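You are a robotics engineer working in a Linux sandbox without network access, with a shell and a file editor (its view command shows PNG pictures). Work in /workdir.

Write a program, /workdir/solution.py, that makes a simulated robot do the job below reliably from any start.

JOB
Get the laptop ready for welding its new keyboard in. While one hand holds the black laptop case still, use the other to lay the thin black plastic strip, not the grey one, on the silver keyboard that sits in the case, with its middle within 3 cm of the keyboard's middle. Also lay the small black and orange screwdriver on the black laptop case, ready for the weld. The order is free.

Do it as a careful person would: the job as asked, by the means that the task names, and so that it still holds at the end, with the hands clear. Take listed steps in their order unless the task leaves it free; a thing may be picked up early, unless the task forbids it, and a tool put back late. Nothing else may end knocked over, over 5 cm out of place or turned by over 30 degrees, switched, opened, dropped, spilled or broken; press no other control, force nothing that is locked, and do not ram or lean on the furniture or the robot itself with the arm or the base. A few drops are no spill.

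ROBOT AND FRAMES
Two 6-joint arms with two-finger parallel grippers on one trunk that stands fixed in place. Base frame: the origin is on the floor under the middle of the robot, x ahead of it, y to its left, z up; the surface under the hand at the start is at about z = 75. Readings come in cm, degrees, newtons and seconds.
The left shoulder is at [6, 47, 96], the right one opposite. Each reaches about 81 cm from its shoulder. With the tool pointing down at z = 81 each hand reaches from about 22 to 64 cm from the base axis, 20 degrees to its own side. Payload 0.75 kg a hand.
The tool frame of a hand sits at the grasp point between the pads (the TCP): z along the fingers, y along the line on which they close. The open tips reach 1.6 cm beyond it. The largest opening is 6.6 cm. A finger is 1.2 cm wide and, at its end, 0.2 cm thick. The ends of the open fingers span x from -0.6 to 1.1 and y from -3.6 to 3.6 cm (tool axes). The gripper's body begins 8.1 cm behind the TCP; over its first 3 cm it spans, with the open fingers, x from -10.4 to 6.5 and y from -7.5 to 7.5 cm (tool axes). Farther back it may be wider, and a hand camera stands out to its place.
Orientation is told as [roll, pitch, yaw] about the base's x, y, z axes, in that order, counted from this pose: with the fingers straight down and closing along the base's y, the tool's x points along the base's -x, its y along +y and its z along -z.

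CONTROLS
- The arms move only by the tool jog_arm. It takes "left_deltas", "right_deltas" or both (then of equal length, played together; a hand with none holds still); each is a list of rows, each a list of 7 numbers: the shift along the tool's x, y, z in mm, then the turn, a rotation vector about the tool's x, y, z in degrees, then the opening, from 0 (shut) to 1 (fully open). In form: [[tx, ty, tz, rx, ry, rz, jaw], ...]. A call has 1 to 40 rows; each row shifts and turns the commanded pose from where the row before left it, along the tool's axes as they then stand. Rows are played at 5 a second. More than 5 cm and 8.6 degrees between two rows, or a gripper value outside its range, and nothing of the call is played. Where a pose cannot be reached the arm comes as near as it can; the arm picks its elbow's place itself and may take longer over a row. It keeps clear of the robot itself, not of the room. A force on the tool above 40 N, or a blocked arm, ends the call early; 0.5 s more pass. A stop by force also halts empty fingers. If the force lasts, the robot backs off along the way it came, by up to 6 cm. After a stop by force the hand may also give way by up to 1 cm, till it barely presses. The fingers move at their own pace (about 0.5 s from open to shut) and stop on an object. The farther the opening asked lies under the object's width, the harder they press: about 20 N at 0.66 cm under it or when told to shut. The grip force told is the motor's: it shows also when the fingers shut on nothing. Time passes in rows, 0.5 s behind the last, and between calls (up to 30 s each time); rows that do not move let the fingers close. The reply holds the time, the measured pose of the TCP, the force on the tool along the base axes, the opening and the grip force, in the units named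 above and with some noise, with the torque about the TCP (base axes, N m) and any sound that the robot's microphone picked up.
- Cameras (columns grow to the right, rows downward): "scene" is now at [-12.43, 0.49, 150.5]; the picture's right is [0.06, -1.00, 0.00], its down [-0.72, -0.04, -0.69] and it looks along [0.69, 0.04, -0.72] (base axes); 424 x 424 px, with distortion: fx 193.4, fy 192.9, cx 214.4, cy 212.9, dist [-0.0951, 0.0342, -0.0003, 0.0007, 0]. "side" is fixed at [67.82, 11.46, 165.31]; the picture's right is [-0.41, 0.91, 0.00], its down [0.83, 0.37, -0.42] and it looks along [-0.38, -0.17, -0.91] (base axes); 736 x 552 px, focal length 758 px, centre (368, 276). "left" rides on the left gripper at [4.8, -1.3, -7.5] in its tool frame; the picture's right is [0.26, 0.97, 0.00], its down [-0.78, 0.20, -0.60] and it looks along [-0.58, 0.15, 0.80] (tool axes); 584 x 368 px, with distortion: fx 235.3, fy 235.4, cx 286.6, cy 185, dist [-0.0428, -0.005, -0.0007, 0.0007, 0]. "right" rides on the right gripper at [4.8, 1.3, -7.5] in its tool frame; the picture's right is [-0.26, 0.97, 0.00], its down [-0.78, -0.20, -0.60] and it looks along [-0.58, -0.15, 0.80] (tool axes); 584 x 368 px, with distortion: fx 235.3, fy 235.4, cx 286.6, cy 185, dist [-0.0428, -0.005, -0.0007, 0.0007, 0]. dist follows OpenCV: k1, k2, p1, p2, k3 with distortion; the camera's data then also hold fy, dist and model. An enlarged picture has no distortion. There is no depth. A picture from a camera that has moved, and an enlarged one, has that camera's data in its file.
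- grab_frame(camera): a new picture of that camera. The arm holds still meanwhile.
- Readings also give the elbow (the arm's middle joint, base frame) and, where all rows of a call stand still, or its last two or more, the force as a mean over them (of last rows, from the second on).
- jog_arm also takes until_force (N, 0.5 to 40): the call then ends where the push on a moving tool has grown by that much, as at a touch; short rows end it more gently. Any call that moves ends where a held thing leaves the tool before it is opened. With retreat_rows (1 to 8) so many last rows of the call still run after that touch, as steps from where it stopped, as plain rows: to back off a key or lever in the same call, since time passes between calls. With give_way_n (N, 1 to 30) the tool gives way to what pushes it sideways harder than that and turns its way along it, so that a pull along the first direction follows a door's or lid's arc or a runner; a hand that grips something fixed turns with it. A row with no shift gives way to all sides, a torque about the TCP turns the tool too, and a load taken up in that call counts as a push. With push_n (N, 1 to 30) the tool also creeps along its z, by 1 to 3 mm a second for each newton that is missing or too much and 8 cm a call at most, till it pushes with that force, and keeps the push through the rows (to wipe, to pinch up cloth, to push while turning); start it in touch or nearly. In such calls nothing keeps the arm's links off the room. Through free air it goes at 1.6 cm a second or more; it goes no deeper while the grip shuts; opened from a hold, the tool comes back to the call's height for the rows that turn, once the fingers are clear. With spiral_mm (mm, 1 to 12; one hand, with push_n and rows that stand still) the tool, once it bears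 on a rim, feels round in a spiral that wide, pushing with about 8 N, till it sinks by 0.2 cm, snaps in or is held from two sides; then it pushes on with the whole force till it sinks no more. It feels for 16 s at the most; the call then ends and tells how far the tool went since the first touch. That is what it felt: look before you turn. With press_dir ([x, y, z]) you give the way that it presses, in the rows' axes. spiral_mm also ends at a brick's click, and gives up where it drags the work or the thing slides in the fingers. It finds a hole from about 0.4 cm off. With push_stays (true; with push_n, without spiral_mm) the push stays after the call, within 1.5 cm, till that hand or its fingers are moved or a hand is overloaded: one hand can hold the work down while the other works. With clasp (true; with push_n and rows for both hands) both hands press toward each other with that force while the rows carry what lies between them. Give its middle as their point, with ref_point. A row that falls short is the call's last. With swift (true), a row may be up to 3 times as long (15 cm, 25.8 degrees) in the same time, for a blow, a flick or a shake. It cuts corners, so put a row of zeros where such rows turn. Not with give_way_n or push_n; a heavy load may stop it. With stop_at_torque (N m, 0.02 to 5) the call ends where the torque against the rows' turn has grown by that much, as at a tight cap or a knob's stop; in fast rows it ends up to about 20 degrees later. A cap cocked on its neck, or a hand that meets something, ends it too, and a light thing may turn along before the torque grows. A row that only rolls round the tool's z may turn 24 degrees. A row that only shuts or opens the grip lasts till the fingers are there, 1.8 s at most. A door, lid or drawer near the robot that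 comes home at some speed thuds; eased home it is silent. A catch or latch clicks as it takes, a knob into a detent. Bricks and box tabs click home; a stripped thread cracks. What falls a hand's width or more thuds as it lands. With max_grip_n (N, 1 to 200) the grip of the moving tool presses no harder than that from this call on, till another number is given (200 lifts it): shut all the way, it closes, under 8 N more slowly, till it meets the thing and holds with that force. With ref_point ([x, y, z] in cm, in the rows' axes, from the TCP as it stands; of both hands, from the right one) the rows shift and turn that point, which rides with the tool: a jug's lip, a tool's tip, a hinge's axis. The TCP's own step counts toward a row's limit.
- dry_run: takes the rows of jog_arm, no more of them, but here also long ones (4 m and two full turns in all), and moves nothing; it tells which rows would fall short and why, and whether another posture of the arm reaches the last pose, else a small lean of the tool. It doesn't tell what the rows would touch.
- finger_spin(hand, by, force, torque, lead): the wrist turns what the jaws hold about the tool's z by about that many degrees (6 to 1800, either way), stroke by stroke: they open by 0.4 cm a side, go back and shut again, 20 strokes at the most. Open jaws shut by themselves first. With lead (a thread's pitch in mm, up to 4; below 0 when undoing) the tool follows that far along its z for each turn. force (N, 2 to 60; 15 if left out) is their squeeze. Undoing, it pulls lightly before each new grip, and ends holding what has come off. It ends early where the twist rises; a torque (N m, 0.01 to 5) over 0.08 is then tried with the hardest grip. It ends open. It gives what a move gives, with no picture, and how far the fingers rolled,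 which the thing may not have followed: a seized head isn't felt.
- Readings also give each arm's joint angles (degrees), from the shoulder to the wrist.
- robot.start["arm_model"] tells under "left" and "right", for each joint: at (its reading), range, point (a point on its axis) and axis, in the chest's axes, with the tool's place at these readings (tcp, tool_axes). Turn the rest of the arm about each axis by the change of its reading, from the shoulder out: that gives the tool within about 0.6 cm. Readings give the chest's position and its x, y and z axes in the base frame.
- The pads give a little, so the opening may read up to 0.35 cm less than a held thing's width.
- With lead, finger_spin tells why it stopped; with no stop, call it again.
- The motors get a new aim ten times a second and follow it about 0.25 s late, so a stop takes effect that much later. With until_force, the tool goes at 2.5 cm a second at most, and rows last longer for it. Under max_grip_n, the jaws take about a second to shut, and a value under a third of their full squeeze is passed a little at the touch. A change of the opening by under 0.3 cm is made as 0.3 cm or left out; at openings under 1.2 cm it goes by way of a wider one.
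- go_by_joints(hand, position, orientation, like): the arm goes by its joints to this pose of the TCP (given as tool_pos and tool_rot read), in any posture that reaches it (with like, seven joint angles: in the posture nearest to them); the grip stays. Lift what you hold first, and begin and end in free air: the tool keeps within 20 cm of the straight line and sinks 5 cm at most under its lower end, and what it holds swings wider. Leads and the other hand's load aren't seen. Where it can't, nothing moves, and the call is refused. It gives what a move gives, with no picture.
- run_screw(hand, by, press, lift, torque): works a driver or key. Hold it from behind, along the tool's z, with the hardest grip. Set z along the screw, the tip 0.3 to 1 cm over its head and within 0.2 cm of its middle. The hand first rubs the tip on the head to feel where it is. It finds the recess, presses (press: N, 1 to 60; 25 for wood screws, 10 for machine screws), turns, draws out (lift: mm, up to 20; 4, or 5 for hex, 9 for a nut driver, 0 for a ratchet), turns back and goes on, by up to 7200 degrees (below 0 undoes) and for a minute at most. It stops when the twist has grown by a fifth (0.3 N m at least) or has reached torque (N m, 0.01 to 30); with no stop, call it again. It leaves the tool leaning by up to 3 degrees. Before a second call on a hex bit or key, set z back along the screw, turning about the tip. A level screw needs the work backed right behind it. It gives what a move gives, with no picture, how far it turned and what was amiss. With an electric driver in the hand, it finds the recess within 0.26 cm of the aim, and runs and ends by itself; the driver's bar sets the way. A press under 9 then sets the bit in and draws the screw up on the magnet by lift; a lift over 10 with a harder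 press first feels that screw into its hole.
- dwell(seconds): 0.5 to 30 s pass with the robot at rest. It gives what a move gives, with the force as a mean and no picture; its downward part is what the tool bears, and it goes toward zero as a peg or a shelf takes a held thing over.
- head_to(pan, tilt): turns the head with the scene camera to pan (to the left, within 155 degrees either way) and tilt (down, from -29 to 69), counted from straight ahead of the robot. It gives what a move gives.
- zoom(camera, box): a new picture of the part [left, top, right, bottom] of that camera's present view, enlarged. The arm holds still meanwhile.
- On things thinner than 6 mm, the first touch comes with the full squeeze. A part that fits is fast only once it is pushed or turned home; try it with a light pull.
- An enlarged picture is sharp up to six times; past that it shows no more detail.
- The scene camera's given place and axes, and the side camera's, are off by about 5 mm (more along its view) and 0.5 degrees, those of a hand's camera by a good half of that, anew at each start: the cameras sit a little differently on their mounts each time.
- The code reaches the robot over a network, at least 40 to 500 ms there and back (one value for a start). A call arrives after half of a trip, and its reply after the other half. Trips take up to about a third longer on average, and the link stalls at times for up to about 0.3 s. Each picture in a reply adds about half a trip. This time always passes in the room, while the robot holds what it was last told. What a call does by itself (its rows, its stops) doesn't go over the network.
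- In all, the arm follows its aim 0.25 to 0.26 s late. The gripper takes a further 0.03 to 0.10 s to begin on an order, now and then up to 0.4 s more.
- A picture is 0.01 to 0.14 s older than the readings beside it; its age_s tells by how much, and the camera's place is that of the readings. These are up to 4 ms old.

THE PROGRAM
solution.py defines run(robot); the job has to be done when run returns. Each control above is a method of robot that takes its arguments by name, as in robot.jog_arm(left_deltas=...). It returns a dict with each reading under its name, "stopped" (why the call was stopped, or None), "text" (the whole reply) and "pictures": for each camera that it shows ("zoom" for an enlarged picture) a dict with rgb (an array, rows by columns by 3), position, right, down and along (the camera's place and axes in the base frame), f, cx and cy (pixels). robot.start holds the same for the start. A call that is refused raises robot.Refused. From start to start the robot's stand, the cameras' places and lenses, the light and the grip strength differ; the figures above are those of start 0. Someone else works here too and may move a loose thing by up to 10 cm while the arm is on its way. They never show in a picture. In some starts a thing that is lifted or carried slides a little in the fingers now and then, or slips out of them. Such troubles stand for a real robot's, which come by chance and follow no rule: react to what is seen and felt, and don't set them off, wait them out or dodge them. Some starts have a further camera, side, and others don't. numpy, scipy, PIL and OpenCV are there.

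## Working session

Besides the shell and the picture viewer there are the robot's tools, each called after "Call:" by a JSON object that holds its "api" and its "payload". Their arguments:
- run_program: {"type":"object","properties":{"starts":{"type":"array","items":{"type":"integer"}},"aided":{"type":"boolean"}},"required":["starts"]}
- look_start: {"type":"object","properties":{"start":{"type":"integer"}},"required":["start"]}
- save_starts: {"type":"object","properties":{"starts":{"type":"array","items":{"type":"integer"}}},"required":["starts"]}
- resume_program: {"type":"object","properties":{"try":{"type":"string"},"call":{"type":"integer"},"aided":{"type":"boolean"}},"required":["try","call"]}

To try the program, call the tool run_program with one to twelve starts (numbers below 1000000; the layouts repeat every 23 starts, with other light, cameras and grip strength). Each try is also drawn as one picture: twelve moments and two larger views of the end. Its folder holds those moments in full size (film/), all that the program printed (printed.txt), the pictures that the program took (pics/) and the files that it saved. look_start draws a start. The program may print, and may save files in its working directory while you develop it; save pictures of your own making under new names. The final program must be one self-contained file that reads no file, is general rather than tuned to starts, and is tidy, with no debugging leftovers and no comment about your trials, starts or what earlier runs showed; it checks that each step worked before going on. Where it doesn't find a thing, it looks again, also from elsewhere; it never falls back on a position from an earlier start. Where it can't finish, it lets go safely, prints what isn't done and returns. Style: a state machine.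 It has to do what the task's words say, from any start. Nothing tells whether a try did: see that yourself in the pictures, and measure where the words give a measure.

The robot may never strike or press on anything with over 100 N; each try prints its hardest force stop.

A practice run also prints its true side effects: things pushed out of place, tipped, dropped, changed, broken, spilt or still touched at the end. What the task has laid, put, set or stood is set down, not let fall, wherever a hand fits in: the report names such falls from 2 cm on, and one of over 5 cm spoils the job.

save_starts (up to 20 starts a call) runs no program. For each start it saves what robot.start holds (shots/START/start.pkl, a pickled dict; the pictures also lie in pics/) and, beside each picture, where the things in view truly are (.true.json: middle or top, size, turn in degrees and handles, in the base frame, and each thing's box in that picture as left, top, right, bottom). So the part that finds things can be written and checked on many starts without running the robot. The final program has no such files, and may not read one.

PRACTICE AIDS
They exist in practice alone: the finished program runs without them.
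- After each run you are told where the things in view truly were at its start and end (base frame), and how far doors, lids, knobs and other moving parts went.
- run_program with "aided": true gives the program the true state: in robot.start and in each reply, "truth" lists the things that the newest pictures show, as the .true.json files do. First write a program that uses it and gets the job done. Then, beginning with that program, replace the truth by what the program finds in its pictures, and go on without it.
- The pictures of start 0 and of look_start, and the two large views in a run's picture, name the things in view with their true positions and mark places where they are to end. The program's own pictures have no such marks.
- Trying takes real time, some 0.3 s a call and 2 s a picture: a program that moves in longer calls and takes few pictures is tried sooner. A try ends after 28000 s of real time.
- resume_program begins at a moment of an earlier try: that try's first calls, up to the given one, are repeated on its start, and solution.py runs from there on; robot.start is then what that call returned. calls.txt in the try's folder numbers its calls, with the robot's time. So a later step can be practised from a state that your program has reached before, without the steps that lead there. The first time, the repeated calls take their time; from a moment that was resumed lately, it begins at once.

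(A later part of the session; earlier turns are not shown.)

```bash
cd /workdir/runs/003_start0; ls . pics film; cat calls.txt; grep -v -E "^(right_|chest|head|keys)" printed.txt | cut -c1-420 | head -90
```

```text
.:
calls.txt
film
film.png
pics
printed.txt
solution.py

film:
00_0s.png
01_0s.png
02_0s.png
03_5s.png
04_5s.png
05_5s.png
06_5s.png
07_5s.png
08_5s.png
09_9s.png
10_9s.png
11_9s.png

pics:
000_left.json
000_left.png
000_right.json
000_right.png
000_scene.json
000_scene.png
000_side.json
000_side.png
001_zoom.json
001_zoom.png
002_zoom.json
002_zoom.png
008_left.json
008_left.png
009_zoom.json
009_zoom.png
010_zoom.json
010_zoom.png
1 0.2 s zoom
2 0.6 s zoom
3 2.6 s jog_arm
4 4.4 s dwell
5 5.4 s jog_arm
6 6.3 s jog_arm
7 6.6 s grab_frame
8 7.0 s zoom
9 7.4 s zoom
10 7.8 s dry_run
11 9.1 s head_to
['Refused', 'start']
----- zoom
3.44 times; it has an f, cx and cy of its own
zoom {'position': array([-12.43,   0.48, 150.5 ]), 'right': array([ 0.0588, -0.9983,  0.    ]), 'down': array([-0.7192, -0.0424, -0.6935]), 'along': array([ 0.6923,  0.0408, -0.7204]), 'f': 664.6, 'cx': 192.0, 'cy': 115.0, 'age_s': 0.039, 'rgb': (424, 424, 3)}
----- zoom
6.03 times; it has an f, cx and cy of its own
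zoom {'position': array([-12.43,   0.48, 150.5 ]), 'right': array([ 0.0588, -0.9983,  0.    ]), 'down': array([-0.7192, -0.0424, -0.6935]), 'along': array([ 0.6923,  0.0408, -0.7204]), 'f': 1165.5, 'cx': 208.2, 'cy': 199.1, 'age_s': 0.02, 'rgb': (424, 424, 3)}
----- jog
time: 2.6
left_tool_pos: [42.18, 13.27, 99.04]
left_tool_rot: [0.7, 0.4, -0.2]
left_ft_force: [-15.6, 15.4, -7.2]
left_ft_torque: [-0.27, -0.25, -0.05]
left_grip_width: 3.29
left_grasp_force: 0.0
left_joint angles: [43.1, 28.9, 0.0, 61.8, -0.2, 90.1, 42.8]
left_elbow: [20.39, 33.51, 119.41]
left joints allow a turn about the tool's z of: [210.0, -130.0]
----- dwell
time: 4.4
left_tool_pos: [42.22, 13.21, 99.05]
left_tool_rot: [0.7, 0.3, -0.2]
left_ft_force: [-14.3, 14.4, -6.0]
left_mean force: [-15.35, 15.15, -6.95]
left_ft_torque: [-0.28, -0.23, -0.04]
left_grip_width: 3.29
left_grasp_force: 0.1
left_joint angles: [43.1, 29.1, 0.0, 61.4, -0.2, 90.2, 42.9]
left_elbow: [20.49, 33.51, 119.3]
----- jog0
time: 5.4
left_tool_pos: [42.23, 13.19, 99.06]
left_tool_rot: [0.6, 0.3, -0.2]
left_ft_force: [-12.9, 13.1, -5.5]
left_mean force: [-13.67, 13.69, -5.73]
left_ft_torque: [-0.21, -0.25, -0.03]
left_grip_width: 3.29
left_grasp_force: 0.1
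left_joint angles: [43.1, 29.1, 0.0, 61.4, -0.2, 90.2, 42.9]
left_elbow: [20.49, 33.51, 119.3]
left joints allow a turn about the tool's z of: [210.0, -130.0]
----- jog0
time: 6.3
left_tool_pos: [42.23, 13.18, 99.07]
left_tool_rot: [0.6, 0.3, -0.2]
left_ft_force: [-12.3, 12.2, -5.3]
left_mean force: [-12.9, 12.76, -5.38]
left_ft_torque: [-0.23, -0.22, -0.05]
left_grip_width: 3.29
left_grasp_force: 0.1
left_joint angles: [43.1, 29.1, 0.0, 61.4, -0.2, 90.2, 42.9]
left_elbow: [20.49, 33.51, 119.3]
left joints allow a turn about the tool's z of: [210.0, -130.0]
----- grab
taken
left {'position': array([ 37.47,  11.91, 106.56]), 'right': array([-0.2528,  0.9675,  0.013 ]), 'down': array([0.7789, 0.1955, 0.5959]), 'along': array([ 0.5739,  0.1609, -0.8029]), 'f': 235.3, 'cx': 286.6, 'cy': 185.0, 'fy': 235.4, 'dist': array([-0.0428, -0.005 , -0.0007,  0.0007,  0.    ]), 'model': 'radial', 'age_s': 0.036, 'rgb': (368, 584, 3)}
----- zoom
0.79 times; it has an f, cx and cy of its own
zoom {'position': array([ 37.48,  11.91, 106.57]), 'right': array([-0.2528,  0.9675,  0.013 ]), 'down': array([0.7789, 0.1955, 0.5959]), 'along': array([ 0.574 ,  0.1608, -0.8029]), 'f': 187.0, 'cx': 282.7, 'cy': 185.6, 'age_s': 0.017, 'rgb': (372, 584, 3)}
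----- zoom
1.92 times; it has an f, cx and cy of its own
zoom {'position': array([ 37.48,  11.91, 106.57]), 'right': array([-0.2527,  0.9675,  0.0129]), 'down': array([0.7788, 0.1955, 0.596 ]), 'along': array([ 0.574 ,  0.1607, -0.8029]), 'f': 452.9, 'cx': 281.2, 'cy': 292.5, 'age_s': 0.041, 'rgb': (372, 584, 3)}
----- dry
left hand would fall short: row 1, 2 (row 1: joint 2 at its end (1 is at the shoulder); short by 8.5 cm and 0.0 degrees; no clear posture reaches the last pose from here; it does with the tool turned by [-8.0, -29.0, 0.0] degrees about the base axes)
----- head
time: 9.1
left_tool_pos: [42.26, 13.14, 99.1]
left_tool_rot: [0.6, 0.3, -0.2]
left_ft_force: [-10.1, 10.1, -4.1]
left_ft_torque: [-0.21, -0.16, -0.06]
left_grip_width: 3.29
left_grasp_force: 0.0
left_joint angles: [43.1, 29.2, 0.0, 61.3, -0.2, 90.2, 42.9]
left_elbow: [20.5, 33.4, 119.3]
```

View /workdir/runs/003_start0/pics/001_zoom.png

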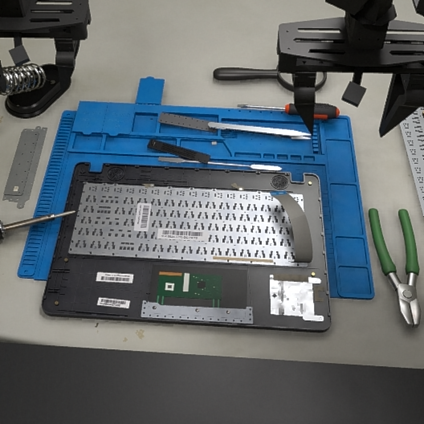

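View /workdir/runs/003_start0/pics/002_zoom.png

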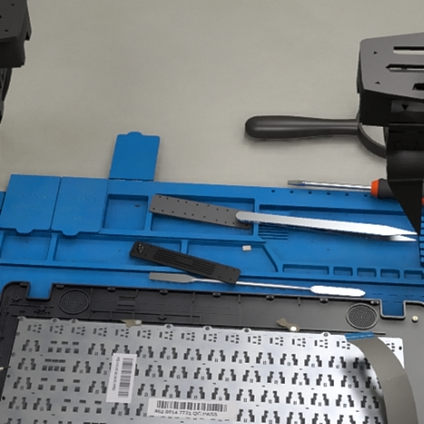

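View /workdir/runs/003_start0/pics/010_zoom.png

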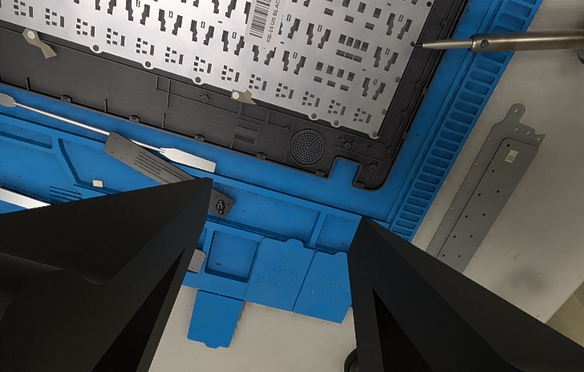

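View /workdir/runs/003_start0/pics/008_left.png

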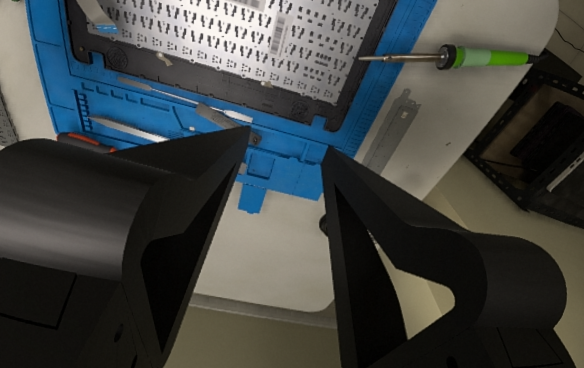

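View /workdir/runs/003_start0/film.png

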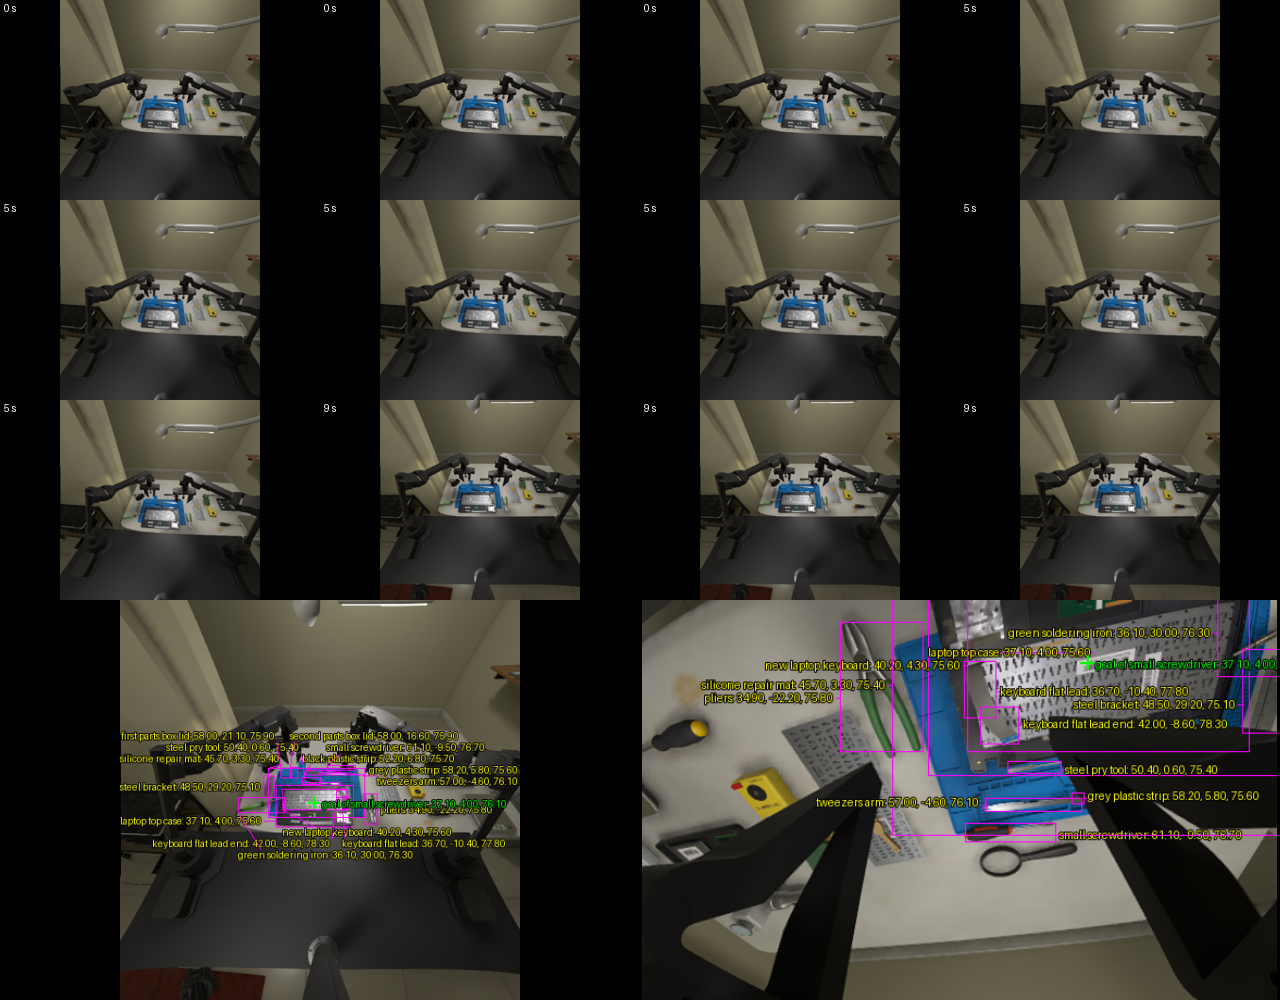

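```bash
cd /workdir; python3 -c "
import cv2,scipy,numpy; print(cv2.__version__,scipy.__version__,numpy.__version__); print(hasattr(cv2,'createLineSegmentDetector'),hasattr(cv2,'SIFT_create'),hasattr(cv2,'ximgproc'))
import matplotlib; print(matplotlib.__version__)"
cat > solution.py <<'E'
import numpy as np, time
from scipy.spatial.transform import Rotation as Rot
R0=np.diag([-1.,1,-1])
def pose(r,h): return np.array(r[h+'_tool_pos']), Rot.from_euler('xyz',r[h+'_tool_rot'],degrees=True).as_matrix()@R0
def run(robot):
    for h,sh in (('left',np.array([6,47.])),):
        p,R=pose(robot.start,h)
        for z,lean in ((76.8,0),(76.8,10),(76.8,20),(76.8,30),(82,0),(88,0),(95,0)):
          for d in (52,55,57,59,61,64,67,70):
            az=np.radians(-41); u=np.array([np.cos(az),np.sin(az),0])
            q=np.r_[sh+d*u[:2],z]
            Rt=Rot.from_rotvec(np.radians(lean)*np.cross(u,[0,0,1])).as_matrix()@Rot.from_euler('z',-41,degrees=True).as_matrix()@R0
            rv=Rot.from_matrix(R.T@Rt).as_rotvec(degrees=True)
            rows=[[0,0,0,*rv,0.5],[*(Rt.T@(q-p)*10),0,0,0,0.5]]
            r=robot.dry_run(**{h+'_deltas':[[float(x) for x in w] for w in rows]})
            print(z,lean,d,r['text'][:200])
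            if 'short' in r['text'] and 'by' in r['text']: 
                if d>58: break
E
```

```text
4.12.0 1.16.1 2.3.5
True True FalseTraceback (most recent call last):
  File "<string>", line 3, in <module>
    import matplotlib; print(matplotlib.__version__)
    ^^^^^^^^^^^^^^^^^
ModuleNotFoundError: No module named 'matplotlib'
```

Call:
{"api": "run_program", "payload": {"starts": [0], "aided": true}}

```text
start 0: the program ran to its end; ended at 11 s after 41 calls; force stops 0; side effects: none; picture: runs/004_start0/film.png
truly, at the start (base frame, cm): black plastic strip middle [52.2, 6.8, 75.7], turned -106.0 degrees; laptop top case middle [37.1, 4.0, 75.6], turned -90.0 degrees; new laptop keyboard middle [40.2, 4.3, 75.6], turned -90.0 degrees; small screwdriver middle [61.1, -9.5, 76.7], turned 84.0 degrees; green soldering iron middle [36.1, 30.0, 76.3], turned -72.0 degrees; steel bracket middle [48.5, 29.2, 75.1], turned -90.0 degrees; keyboard flat lead middle [36.7, -10.4, 77.8], turned to -0.1 degrees (shut -25.0, open 150.0); keyboard flat lead end middle [42.0, -8.6, 78.3], turned to -0.0 degrees (shut -25.0, open 150.0); first parts box lid middle [58.0, 21.1, 75.9], turned to -0.0 degrees (shut 0.0, open 186.0); second parts box lid middle [58.0, 16.6, 75.9], turned to -0.0 degrees (shut 0.0, open 186.0); pliers middle [34.9, -22.2, 75.8], turned -178.0 degrees; silicone repair mat middle [45.7, 3.3, 75.4], turned -90.0 degrees; soldering iron stand middle [63.0, 31.1, 79.7], turned -117.0 degrees; grey plastic strip middle [58.2, 5.8, 75.6], turned -97.0 degrees; steel pry tool middle [50.4, 0.6, 75.4], turned -92.0 degrees; third parts box lid middle [65.0, 12.5, 75.5], turned to 185.6 degrees (shut 0.0, open 186.0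)
truly, at the end (base frame, cm): black plastic strip middle [52.2, 6.8, 75.7], turned -106.0 degrees; laptop top case middle [37.1, 4.0, 75.6], turned -90.0 degrees; new laptop keyboard middle [40.2, 4.3, 75.6], turned -90.0 degrees; small screwdriver middle [61.1, -9.5, 76.7], turned 84.0 degrees; green soldering iron middle [36.1, 30.0, 76.3], turned -72.0 degrees; steel bracket middle [48.5, 29.2, 75.1], turned -90.0 degrees; keyboard flat lead middle [36.7, -10.4, 77.8], turned to -0.1 degrees (shut -25.0, open 150.0); keyboard flat lead end middle [42.0, -8.6, 78.3], turned to -0.0 degrees (shut -25.0, open 150.0); first parts box lid middle [58.0, 21.1, 75.9], turned to -0.0 degrees (shut 0.0, open 186.0); second parts box lid middle [58.0, 16.6, 75.9], turned to -0.0 degrees (shut 0.0, open 186.0); pliers middle [34.9, -22.2, 75.8], turned -178.0 degrees; silicone repair mat middle [45.7, 3.3, 75.4], turned -90.0 degrees; soldering iron stand middle [63.0, 31.1, 79.7], turned -117.0 degrees; grey plastic strip middle [58.2, 5.8, 75.6], turned -97.0 degrees; steel pry tool middle [50.4, 0.6, 75.4], turned -92.0 degrees; third parts box lid middle [65.0, 12.5, 75.5], turned to 185.6 degrees (shut 0.0, open 186.0)
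truly, parts that move: keyboard flat lead turns from -25 (shut) to 150 (open) degrees: -0.1 at the start, -0.1 to -0.1 on the way, -0.1 at the end; keyboard flat lead end turns from -25 (shut) to 150 (open) degrees: -0 at the start, -0 to -0 on the way, -0 at the end; first parts box lid turns from 0 (shut) to 186 (open) degrees: -0 at the start, -0 to -0 on the way, -0 at the end; second parts box lid turns from 0 (shut) to 186 (open) degrees: -0 at the start, -0 to -0 on the way, -0 at the end; third parts box lid turns from 0 (shut) to 186 (open) degrees: 185.6 at the start, 185.6 to 185.6 on the way, 185.6 at the end
each
76.8 0 57 every row is in reach
76.8 0 59 every row is in reach
76.8 0 61 left hand would fall short: row 2 (row 2: joint 2 at its end (1 is at the shoulder); short by 1.1 cm and 0.0 degrees; no clear posture reaches the last pose from here; it does with the tool turned by 
76.8 10 52 every row is in reach
76.8 10 55 every row is in reach
76.8 10 57 every row is in reach
76.8 10 59 every row is in reach
76.8 10 61 every row is in reach
76.8 10 64 left hand would fall short: row 2 (row 2: joint 2 at its end (1 is at the shoulder); short by 0.6 cm and 0.0 degrees; no clear posture reaches the last pose from here; it does with the tool turned by 
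76.8 20 52 every row is in reach
76.8 20 55 every row is in reach
76.8 20 57 every row is in reach
76.8 20 59 every row is in reach
76.8 20 61 every row is in reach
76.8 20 64 every row is in reach
76.8 20 67 every row is in reach
76.8 20 70 left hand would fall short: row 2 (row 2: joint 2 at its end (1 is at the shoulder); short by 3.8 cm and 0.0 degrees; no clear posture reaches the last pose from here; it does with the tool turned by 
76.8 30 52 every row is in reach
76.8 30 55 every row is in reach
76.8 30 57 every row is in reach
76.8 30 59 every row is in reach
76.8 30 61 every row is in reach
76.8 30 64 every row is in reach
76.8 30 67 every row is in reach
76.8 30 70 left hand would fall short: row 2 (row 2: joint 2 at its end (1 is at the shoulder); short by 0.4 cm and 0.0 degrees; no clear posture reaches the last pose from here; it does with the tool turned by 
82 0 52 every row is in reach
82 0 55 every row is in reach
82 0 57 every row is in reach
82 0 59 every row is in reach
82 0 61 left hand would fall short: row 2 (row 2: joint 2 at its end (1 is at the shoulder); short by 1.0 cm and 0.0 degrees; no clear posture reaches the last pose from here; it does with the tool turned by 
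88 0 52 every row is in reach
88 0 55 every row is in reach
88 0 57 every row is in reach
88 0 59 every row is in reach
88 0 61 left hand would fall short: row 2 (row 2: the arm is stretched; short by 2.4 cm and 0.0 degrees; no clear posture reaches the last pose from here; it does with the tool turned by [2.0, -30.0, 0.0] deg
95 0 52 every row is in reach
95 0 55 every row is in reach
95 0 57 every row is in reach
95 0 59 left hand would fall short: row 2 (row 2: the arm is stretched; short by 2.0 cm and 0.0 degrees; no clear posture reaches the last pose from here; it does with the tool turned by [2.0, -30.0, 0.0] deg
```

```bash
cd /workdir; cat > lib0.py <<'E'
import numpy as np, time, pickle
from scipy.spatial.transform import Rotation as Rot
R0=np.diag([-1.,1,-1])
LOG=[]
def pose(r,h): return np.array(r[h+'_tool_pos']), Rot.from_euler('xyz',r[h+'_tool_rot'],degrees=True).as_matrix()@R0
def orient(yaw,pitch=0,roll=0):
    # pitch>0: fingers point towards heading yaw
    return Rot.from_euler('xyz',[roll,-pitch,yaw],degrees=True).as_matrix()@R0
def thing(r,n):
    for t in r['truth']:
        if t['name']==n: return t
class Bot:
    def __init__(s,robot):
        s.robot=robot; s.r=robot.start; s.jaw={'left':1.,'right':1.}
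    def brief(s,h,tag=''):
        r=s.r
        print(f"{tag} t={r['time']} {h} p={r[h+'_tool_pos']} rot={r[h+'_tool_rot']} F={r[h+'_ft_force']} mF={r.get(h+'_mean force')} w={r[h+'_grip_width']} g={r[h+'_grasp_force']} q={r[h+'_joint angles']} stop={r['stopped']}")
    def rows(s,h,p1,R1,step=3.,astep=7.):
        p,R=pose(s.r,h); rv=Rot.from_matrix(R.T@R1).as_rotvec(degrees=True)
        n=int(max(1,np.ceil(np.linalg.norm(p1-p)/step),np.ceil(np.linalg.norm(rv)/astep)))
        out=[]; dR=Rot.from_rotvec(rv/n,degrees=True).as_matrix()
        for i in range(n):
            out.append([*map(float,R.T@(p1-p)/n*10),*map(float,rv/n),s.jaw[h]]); R=R@dR
        return out
    def jog(s,h,rows,**kw):
        for i in range(0,len(rows),40):
            s.r=s.robot.jog_arm(**{h+'_deltas':rows[i:i+40]},**kw)
            if s.r['stopped']: break
        return s.r
    def move(s,h,p1,R1,n=1,step=3.,**kw):
        for i in range(n):
            s.jog(h,s.rows(h,np.array(p1,float),R1,step),**kw)
            s.brief(h,'move')
    def snap(s,cam,tag,box=None):
        r=s.robot.grab_frame(camera=cam) if box is None else s.robot.zoom(camera=cam,box=box)
        pic=r['pictures'][cam if box is None else 'zoom']
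        LOG.append(dict(tag=tag,cam=cam,box=box,pic=pic,truth=r.get('truth'),read={k:v for k,v in s.r.items() if k not in('pictures','truth','text')}))
        return r
def save():
    pickle.dump(LOG,open('log.pkl','wb'))
E
cat > exp.py <<'E'
def run(robot):
    b=Bot(robot)
    st=np.array(thing(robot.start,'black plastic strip')['centre']); kb=np.array(thing(robot.start,'new laptop keyboard')['centre'])
    b.move('right',[30,-28,96],orient(0))
    b.move('left',[30,32,98],orient(0))
    b.snap('scene','scene',[160,180,280,300])
    b.snap('scene','scene',[180,190,250,260])
    for yaw,pit in ((-106,25),(74,-25)):
        b.jaw['left']=0.55
        R=orient(yaw,pit)
        b.move('left',kb+[0,8,14],orient(-16))
        b.move('left',kb+[0,0,12],R,2)
        b.snap('left','kb12')
        b.move('left',kb+[0,0,6],R,2)
        b.snap('left','kb6')
        for dz in (10,6,3.5):
            b.move('left',st+[0,0,dz],R,2)
            b.snap('left',f'strip{dz}')
        b.snap('side','side',[0,0,736,552])
        b.snap('scene','scene',[180,190,250,260])
        b.move('left',kb+[0,0,12],R,1)
    save()
E
cat lib0.py exp.py > solution.py
```

```text
(no output)
```

Call:
{"api": "run_program", "payload": {"starts": [0], "aided": true}}

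```text
start 0: the program ran to its end; ended at 49 s after 42 calls; force stops 0; side effects: none; picture: runs/005_start0/film.png
truly, at the start (base frame, cm): black plastic strip middle [52.2, 6.8, 75.7], turned -106.0 degrees; laptop top case middle [37.1, 4.0, 75.6], turned -90.0 degrees; new laptop keyboard middle [40.2, 4.3, 75.6], turned -90.0 degrees; small screwdriver middle [61.1, -9.5, 76.7], turned 84.0 degrees; green soldering iron middle [36.1, 30.0, 76.3], turned -72.0 degrees; steel bracket middle [48.5, 29.2, 75.1], turned -90.0 degrees; keyboard flat lead middle [36.7, -10.4, 77.8], turned to -0.1 degrees (shut -25.0, open 150.0); keyboard flat lead end middle [42.0, -8.6, 78.3], turned to -0.0 degrees (shut -25.0, open 150.0); first parts box lid middle [58.0, 21.1, 75.9], turned to -0.0 degrees (shut 0.0, open 186.0); second parts box lid middle [58.0, 16.6, 75.9], turned to -0.0 degrees (shut 0.0, open 186.0); pliers middle [34.9, -22.2, 75.8], turned -178.0 degrees; silicone repair mat middle [45.7, 3.3, 75.4], turned -90.0 degrees; soldering iron stand middle [63.0, 31.1, 79.7], turned -117.0 degrees; grey plastic strip middle [58.2, 5.8, 75.6], turned -97.0 degrees; steel pry tool middle [50.4, 0.6, 75.4], turned -92.0 degrees; third parts box lid middle [65.0, 12.5, 75.5], turned to 185.6 degrees (shut 0.0, open 186.0)
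truly, at the end (base frame, cm): black plastic strip middle [52.2, 6.8, 75.7], turned -106.0 degrees; laptop top case middle [37.0, 4.0, 75.6], turned -90.0 degrees; new laptop keyboard middle [40.1, 4.3, 75.6], turned -90.0 degrees; small screwdriver middle [61.1, -9.5, 76.7], turned 84.0 degrees; silicone repair mat middle [45.7, 3.3, 75.4], turned -90.0 degrees; keyboard flat lead end middle [41.9, -8.6, 78.3], turned to -0.0 degrees (shut -25.0, open 150.0); steel pry tool middle [50.4, 0.6, 75.4], turned -92.0 degrees; keyboard flat lead middle [36.7, -10.4, 77.8], turned to -0.2 degrees (shut -25.0, open 150.0); plastic chip middle [54.4, 1.6, 75.3], turned -82.0 degrees; grey plastic strip middle [58.2, 5.8, 75.6], turned -97.0 degrees; tweezers arm middle [57.0, -4.6, 76.1], turned to -0.0 degrees (shut 0.0, open 3.0); steel tweezers middle [57.0, -5.1, 75.6], turned -94.0 degrees; pliers middle [34.9, -22.2, 75.8], turned -178.0 degrees; second parts box lid middle [58.0, 16.6, 75.9], turned to -0.0 degrees (shut 0.0, open 186.0); first parts box lid middle [58.0, 21.1, 75.9], turned to -0.0 degrees (shut 0.0, open 186.0); green soldering iron middle [36.1, 30.0, 76.3], turned -72.0 degrees
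truly, parts that move: keyboard flat lead turns from -25 (shut) to 150 (open) degrees: -0.1 at the start, -0.2 to -0.1 on the way, -0.2 at the end; keyboard flat lead end turns from -25 (shut) to 150 (open) degrees: -0 at the start, -0 to -0 on the way, -0 at the end; first parts box lid turns from 0 (shut) to 186 (open) degrees: -0 at the start, -0 to -0 on the way, -0 at the end; second parts box lid turns from 0 (shut) to 186 (open) degrees: -0 at the start, -0 to -0 on the way, -0 at the end; third parts box lid turns from 0 (shut) to 186 (open) degrees: 185.6 at the start, 185.6 to 185.7 on the way, 185.7 at the end; thermometer switch turns from -12 (shut) to 12 (open) degrees: -12 at the start, -12 to -12 on the way, -12 at the end; tweezers arm turns from 0 (shut) to 3 (open) degrees: -0 at the start, -0 to -0 on the way, -0 at the end
2.12, 6.67, 81.63] rot=[0.0, -25.2, -106.3] F=[6.6, -4.2, 5.0] mF=None w=3.6 g=0.1 q=[33.6, 59.5, 0.0, 42.8, 25.4, 71.5, -79.6] stop=None
move t=22.1 left p=[52.16, 6.78, 79.1] rot=[-0.2, -25.0, -106.3] F=[-1.2, 1.4, 4.3] mF=None w=3.6 g=0.0 q=[33.5, 62.0, 0.0, 42.8, 25.5, 69.6, -80.8] stop=None
move t=23.2 left p=[52.2, 6.87, 78.76] rot=[-0.2, -24.8, -105.9] F=[11.7, -7.6, 1.0] mF=None w=3.6 g=0.1 q=[33.5, 62.0, 0.0, 43.4, 25.4, 68.9, -80.6] stop=None
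move t=26.5 left p=[40.18, 4.67, 85.98] rot=[-1.4, -24.2, -105.5] F=[16.1, -14.4, -2.9] mF=None w=3.6 g=0.0 q=[43.2, 37.6, 0.0, 75.9, 25.9, 58.8, -74.8] stop=None
move t=30.1 left p=[39.69, 12.15, 90.04] rot=[-0.4, -0.4, -15.8] F=[-4.6, 5.8, -7.2] mF=None w=3.6 g=0.1 q=[45.9, 29.1, 0.0, 79.1, 0.2, 71.4, 30.0] stop=None
move t=33.6 left p=[40.73, 4.33, 89.04] rot=[-1.7, 25.0, 73.1] F=[5.2, -3.2, 4.4] mF=None w=3.6 g=0.0 q=[43.2, 34.8, 0.0, 74.9, 25.2, 59.5, 105.8] stop=None
move t=34.8 left p=[40.14, 4.25, 87.67] rot=[-0.3, 25.4, 74.4] F=[1.4, -0.2, 4.7] mF=None w=3.6 g=0.1 q=[43.5, 35.5, 0.0, 76.5, 26.4, 58.1, 105.7] stop=None
move t=36.6 left p=[40.18, 4.21, 81.97] rot=[0.5, 25.0, 74.2] F=[3.5, -4.0, 4.8] mF=None w=3.6 g=0.1 q=[43.4, 41.2, 0.0, 77.9, 28.5, 52.7, 101.6] stop=None
move t=37.5 left p=[40.22, 4.25, 81.54] rot=[-0.1, 25.0, 74.1] F=[3.8, -1.9, 5.2] mF=None w=3.6 g=0.0 q=[43.5, 41.4, 0.0, 78.5, 28.6, 51.5, 101.3] stop=None
move t=39.7 left p=[51.82, 6.4, 85.03] rot=[0.6, 25.1, 73.8] F=[-24.4, 17.1, -1.2] mF=None w=3.6 g=0.0 q=[33.9, 57.7, 0.0, 39.8, 24.8, 76.4, 102.9] stop=None
move t=40.7 left p=[52.09, 6.9, 84.75] rot=[0.8, 24.9, 74.3] F=[19.3, -13.0, 0.7] mF=None w=3.6 g=0.0 q=[33.4, 57.8, 0.0, 40.1, 24.7, 76.3, 102.7] stop=None
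move t=42.2 left p=[52.7, 6.76, 83.16] rot=[-1.2, 25.0, 74.0] F=[5.8, -2.8, 4.3] mF=None w=3.6 g=0.0 q=[33.3, 58.6, 0.0, 41.5, 24.6, 72.4, 101.6] stop=None
move t=43.2 left p=[52.3, 6.84, 81.65] rot=[-0.1, 25.1, 73.8] F=[4.9, -4.6, 4.5] mF=None w=3.6 g=0.1 q=[33.3, 59.6, 0.0, 42.4, 25.2, 71.8, 100.4] stop=None
move t=44.5 left p=[52.26, 6.9, 79.25] rot=[-0.1, 25.1, 73.8] F=[7.1, -4.0, 4.6] mF=None w=3.6 g=0.1 q=[33.3, 61.4, 0.0, 43.7, 25.8, 69.0, 99.0] stop=None
move t=45.5 left p=[52.23, 6.9, 79.07] rot=[-0.1, 25.1, 73.9] F=[7.5, -4.2, 3.5] mF=None w=3.6 g=0.1 q=[33.3, 61.4, 0.0, 44.0, 25.8, 68.7, 99.0] stop=None
move t=48.5 left p=[39.92, 4.5, 85.91] rot=[1.9, 24.2, 74.6] F=[16.4, -15.0, -3.1] mF=None w=3.6 g=0.0 q=[43.4, 37.8, 0.0, 75.7, 26.1, 59.1, 105.4] stop=None
```

```bash
cd /workdir; cat > sheet.py <<'E'
import sys,glob,pickle,numpy as np,cv2
def sheet(ims,cols,out,labels=None,scale=1):
    h=max(i.shape[0] for i in ims); w=max(i.shape[1] for i in ims)
    rows=-(-len(ims)//cols); S=np.zeros((rows*h,cols*w,3),np.uint8)
    for k,i in enumerate(ims):
        if i.ndim==2: i=np.dstack([i]*3)
        y,x=k//cols*h,k%cols*w; S[y:y+i.shape[0],x:x+i.shape[1]]=i
        if labels: cv2.putText(S,str(labels[k]),(x+4,y+16),0,0.5,(255,255,0),1)
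    if scale!=1: S=cv2.resize(S,None,fx=scale,fy=scale,interpolation=cv2.INTER_AREA)
    cv2.imwrite(out,S[...,::-1])
E
ls runs/005_start0; python3 -c "
from sheet import *
L=pickle.load(open('runs/005_start0/log.pkl','rb'))
M=[l for l in L if l['cam']=='left']
M=[M[i] for i in (0,5,1,6,2,7,4,9)]
sheet([l['pic']['rgb'] for l in M],2,'v/a.png',[l['tag'] for l in M])
M=[l for l in L if l['cam']!='left']
sheet([l['pic']['rgb'] for l in M[1:2]+M[2:]],3,'v/b.png',scale=0.75)
"
```

```text
calls.txt
film
film.png
log.pkl
pics
printed.txt
solution.py
```

View /workdir/v/a.png

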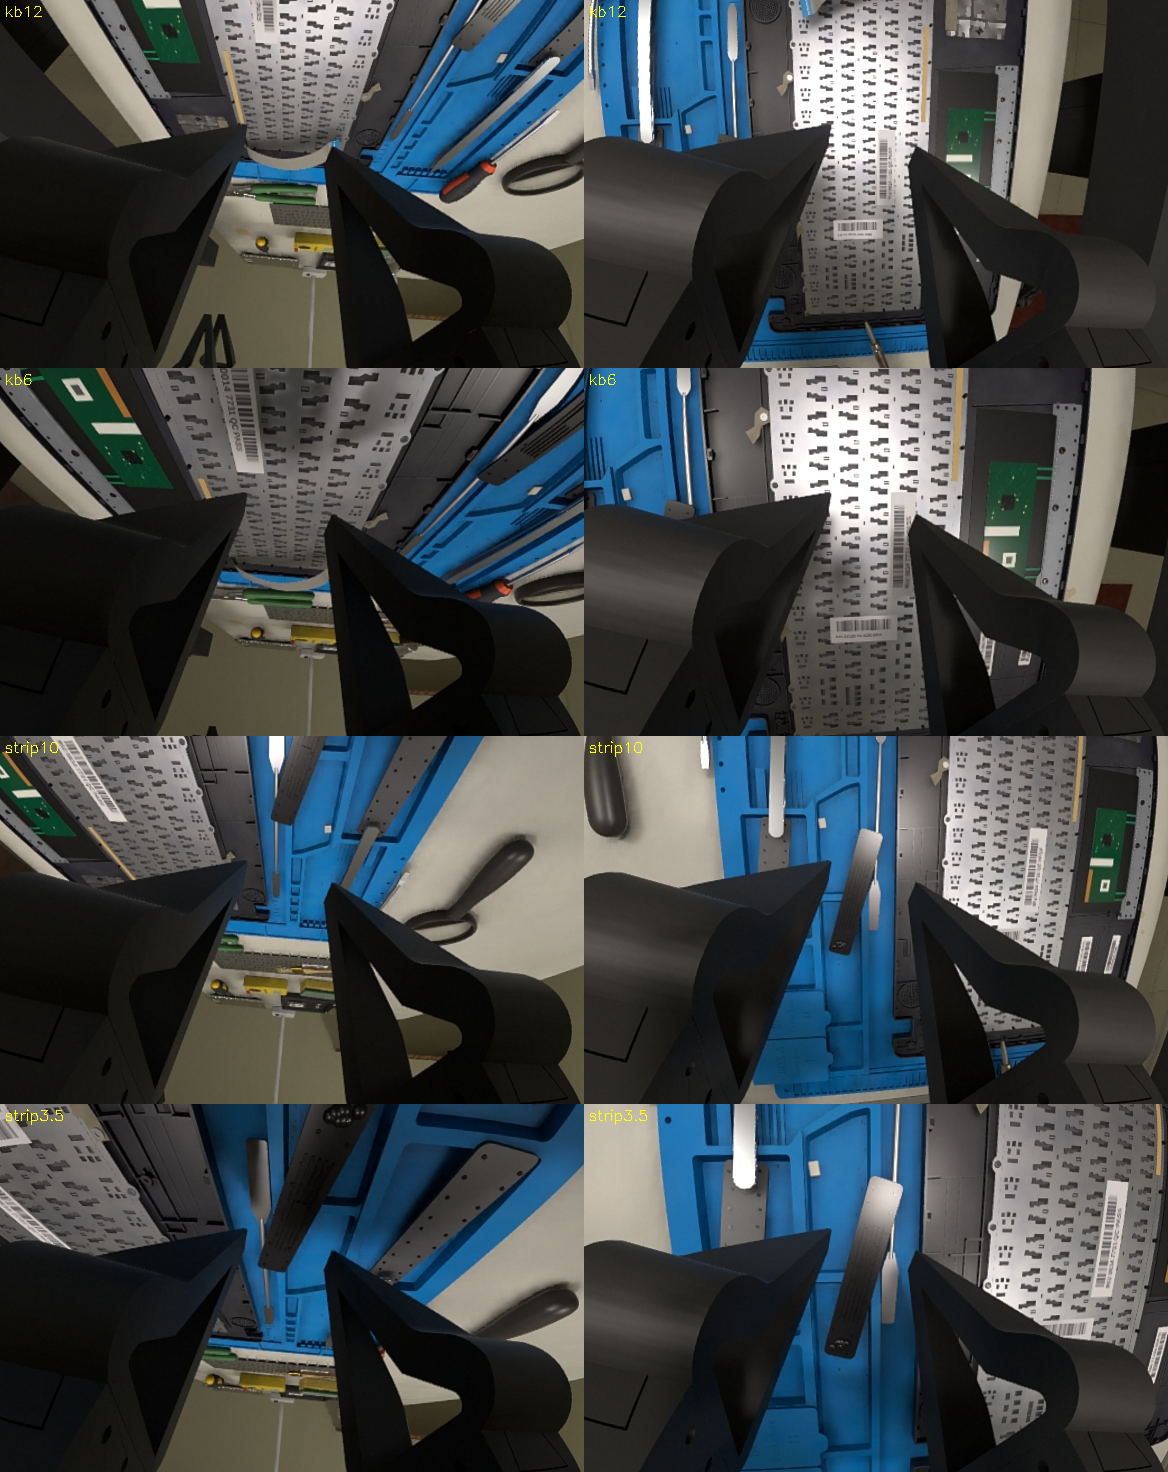

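View /workdir/v/b.png

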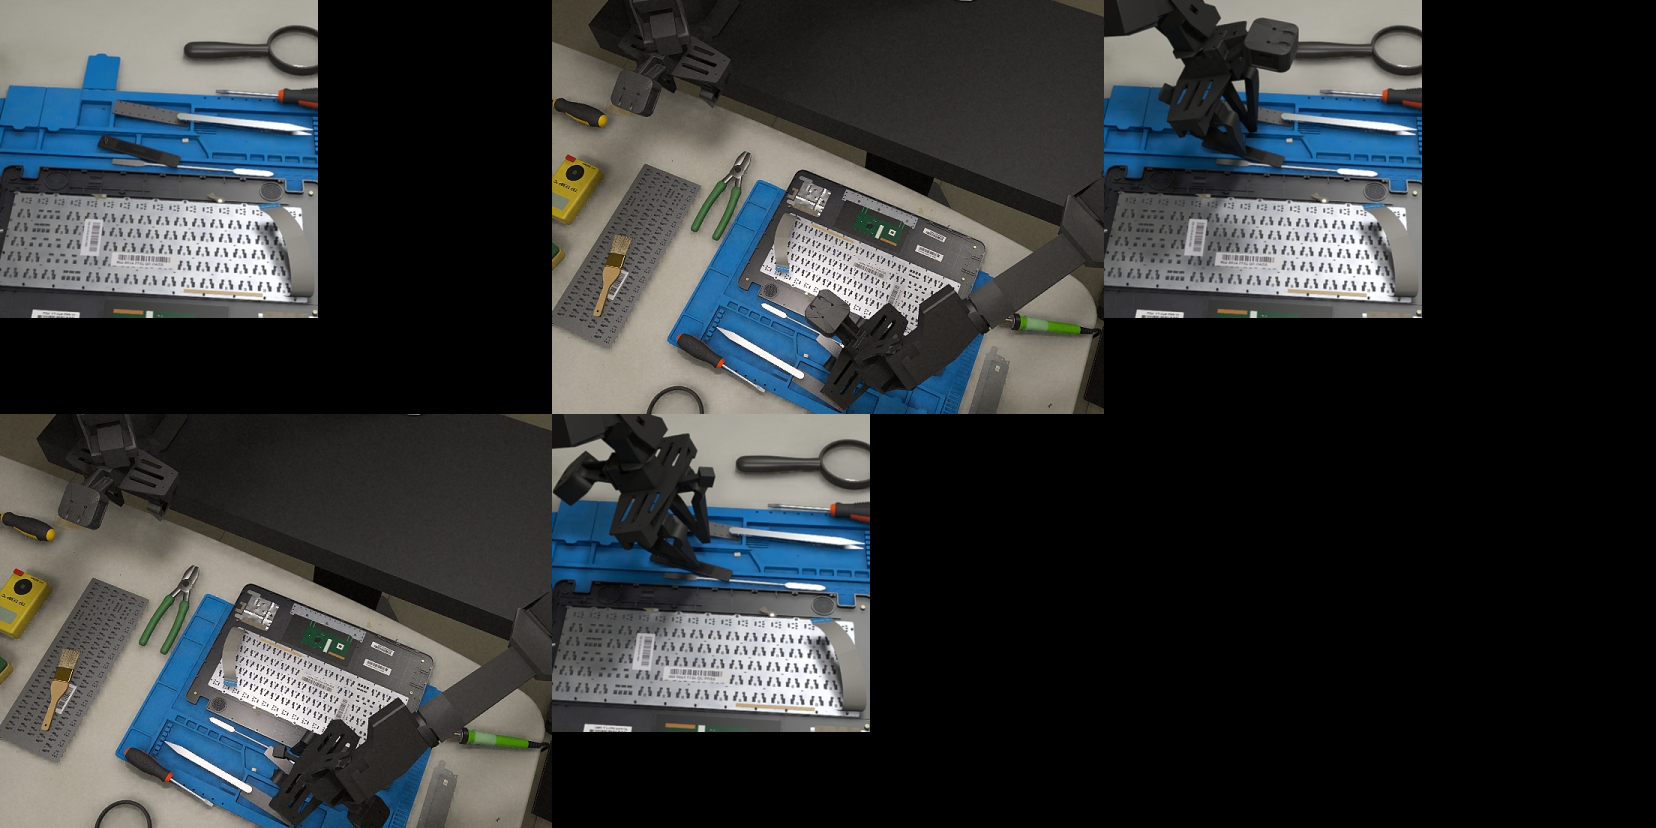

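```bash
cd /workdir; cat > vis0.py <<'E'
import numpy as np, cv2
from scipy.spatial.transform import Rotation as Rot
from scipy.optimize import least_squares
class Cam:
    def __init__(s,pic):
        s.rgb=np.ascontiguousarray(pic['rgb']); s.C=np.array(pic['position'],float)
        R=np.array([pic['right'],pic['down'],pic['along']],float).T
        u,_,vt=np.linalg.svd(R); s.R=u@vt
        s.K=np.array([[pic['f'],0,pic['cx']],[0,pic.get('fy',pic['f']),pic['cy']],[0,0,1.]])
        s.dist=np.array(pic.get('dist',np.zeros(5)),float)
    def project(s,P):
        P=np.asarray(P,float); q=(P-s.C)@s.R; z=np.maximum(q[...,2],1e-3)
        x,y=q[...,0]/z,q[...,1]/z; r2=np.minimum(x*x+y*y,4.); k1,k2,p1,p2,k3=s.dist
        g=1+r2*(k1+r2*(k2+r2*k3))
        xd=x*g+2*p1*x*y+p2*(r2+2*x*x); yd=y*g+p1*(r2+2*y*y)+2*p2*x*y
        return np.stack([s.K[0,0]*xd+s.K[0,2],s.K[1,1]*yd+s.K[1,2]],-1)
    def bearings(s,uv):
        n=cv2.undistortPointsIter(np.asarray(uv,float).reshape(-1,1,2),s.K,s.dist,None,None,(3,20,1e-9)).reshape(-1,2)
        d=np.c_[n,np.ones(len(n))]; return d/np.linalg.norm(d,axis=1,keepdims=True)
    def onplane(s,uv,z):
        d=s.bearings(uv)@s.R.T; return s.C+d*((z-s.C[2])/d[:,2])[:,None]
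    def ortho(s,x0,x1,y0,y1,z,res,img=None):
        X,Y=np.meshgrid(np.arange(x1,x0,-res),np.arange(y1,y0,-res),indexing='ij')
        uv=s.project(np.dstack([X,Y,np.full_like(X,z)])).astype(np.float32)
        return cv2.remap(s.rgb if img is None else img,uv[...,0],uv[...,1],cv2.INTER_LINEAR)
def lines(c,minlen=18):
    g=c.rgb.astype(np.float32); 
    out=[]
    for ch in (g[...,2],):
        im=(255*(ch/255)**0.6).astype(np.uint8)
        L=cv2.createLineSegmentDetector(cv2.LSD_REFINE_STD).detect(im)[0].reshape(-1,4)
        out.append(L)
    L=np.vstack(out); ln=np.hypot(L[:,0]-L[:,2],L[:,1]-L[:,3]); L=L[ln>minlen]; ln=ln[ln>minlen]
    return L,ln
def manhattan(c,yaw0=0,draw=None):
    L,ln=lines(c)
    a=c.bearings(L[:,:2])@c.R.T; b=c.bearings(L[:,2:])@c.R.T
    m=a+b; m/=np.linalg.norm(m,axis=1,keepdims=True)
    ok=m[:,2]<-0.3; L,ln,a,b,m=L[ok],ln[ok],a[ok],b[ok],m[ok]
    def res(w):
        E=Rot.from_rotvec(w,degrees=True).as_matrix()
        r=[]
        for d in (E[0],E[1]):
            n=np.cross(m,d); n/=np.linalg.norm(n,axis=1,keepdims=True)
            r.append(((a-b)*n).sum(1)/2*c.K[0,0])
        r=np.array(r); k=np.abs(r).argmin(0); return r[k,np.arange(len(k))],k
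    best=None
    rng=np.random.default_rng(0)
    W=rng.uniform(-8,8,(1500,3))
    sc=[ (ln*np.exp(-(res(w)[0]/(0.4+0.008*ln))**2/2)).sum() for w in W]
    w=W[int(np.argmax(sc))]
    for s in (0.6,0.4,0.25):
        sol=least_squares(lambda w:res(w)[0]/s,w,loss='arctan'); w=sol.x
    r,k=res(w); inl=np.abs(r)<0.5
    cov=np.linalg.inv(sol.jac.T@sol.jac)
    if draw is not None:
        for l,kk,i in zip(L,k,inl):
            cv2.line(draw,tuple(map(int,l[:2])),tuple(map(int,l[2:])),((255,0,0),(0,255,0))[kk] if i else (255,0,255),1)
    return w,np.sqrt(np.diag(cov)),[(inl&(k==j)).sum() for j in (0,1)]
E
python3 -c "
from sheet import *; from vis0 import *
L=pickle.load(open('runs/005_start0/log.pkl','rb'))
ims=[];os=[]
for l in L:
    c=Cam(l['pic']); d=c.rgb.copy()
    w,sd,n=manhattan(c,draw=d); print(l['cam'],l['tag'],w.round(2),sd.round(2),n)
    if l['cam']=='left':
        ims.append(d); c.R=Rot.from_rotvec(w,degrees=True).as_matrix()@c.R
        o=c.ortho(35,62,-8,19,75.7,0.07); 
        t=np.radians(74); 
        P=[np.array([52.2,6.8])+a*4.85*np.array([np.cos(t),np.sin(t)])+b*0.9*np.array([-np.sin(t),np.cos(t)]) for a,b in ((1,1),(1,-1),(-1,-1),(-1,1))]
        cv2.polylines(o,[np.int32([[(19-p[1])/0.07,(62-p[0])/0.07] for p in P])],True,(255,255,0))
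        os.append(o)
sheet(ims[7:10:2],2,'v/a.png'); sheet(os[2:5]+os[7:10],3,'v/b.png')
"
```

```text
scene scene [-0.08 -0.76  0.33] [0.23 0.47 0.12] [np.int64(24), np.int64(61)]
scene scene [-0.48 -0.87  0.08] [0.34 1.44 0.26] [np.int64(14), np.int64(81)]
left kb12 [-1.21 -1.67  2.58] [0.18 0.34 0.15] [np.int64(17), np.int64(45)]
left kb6 [-1.02 -0.97  2.47] [0.14 0.31 0.13] [np.int64(12), np.int64(59)]
left strip10 [-1.02 -1.06  2.57] [0.24 0.29 0.13] [np.int64(20), np.int64(47)]
left strip6 [-1.18 -0.81  2.54] [0.24 0.23 0.12] [np.int64(19), np.int64(41)]
left strip3.5 [-1.04 -1.39  2.38] [0.19 0.57 0.12] [np.int64(10), np.int64(35)]
side side [ 0.09 -0.01  0.04] [0.25 0.35 0.12] [np.int64(43), np.int64(76)]
scene scene [-0.51 -1.16  0.05] [0.34 1.51 0.25] [np.int64(16), np.int64(75)]
left kb12 [-1.52 -0.75  2.35] [0.17 0.25 0.11] [np.int64(24), np.int64(54)]
left kb6 [-1.36 -0.76  2.4 ] [0.16 0.62 0.11] [np.int64(14), np.int64(54)]
left strip10 [-1.18 -0.84  2.36] [0.24 0.34 0.12] [np.int64(31), np.int64(76)]
left strip6 [-1.39 -1.21  2.43] [0.28 0.44 0.1 ] [np.int64(25), np.int64(83)]
left strip3.5 [-1.28 -0.92  2.34] [0.23 0.44 0.11] [np.int64(19), np.int64(64)]
side side [ 0.2   0.01 -0.02] [0.24 0.35 0.12] [np.int64(40), np.int64(79)]
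scene scene [-0.55 -1.55 -0.02] [0.33 1.42 0.24] [np.int64(15), np.int64(82)]
```

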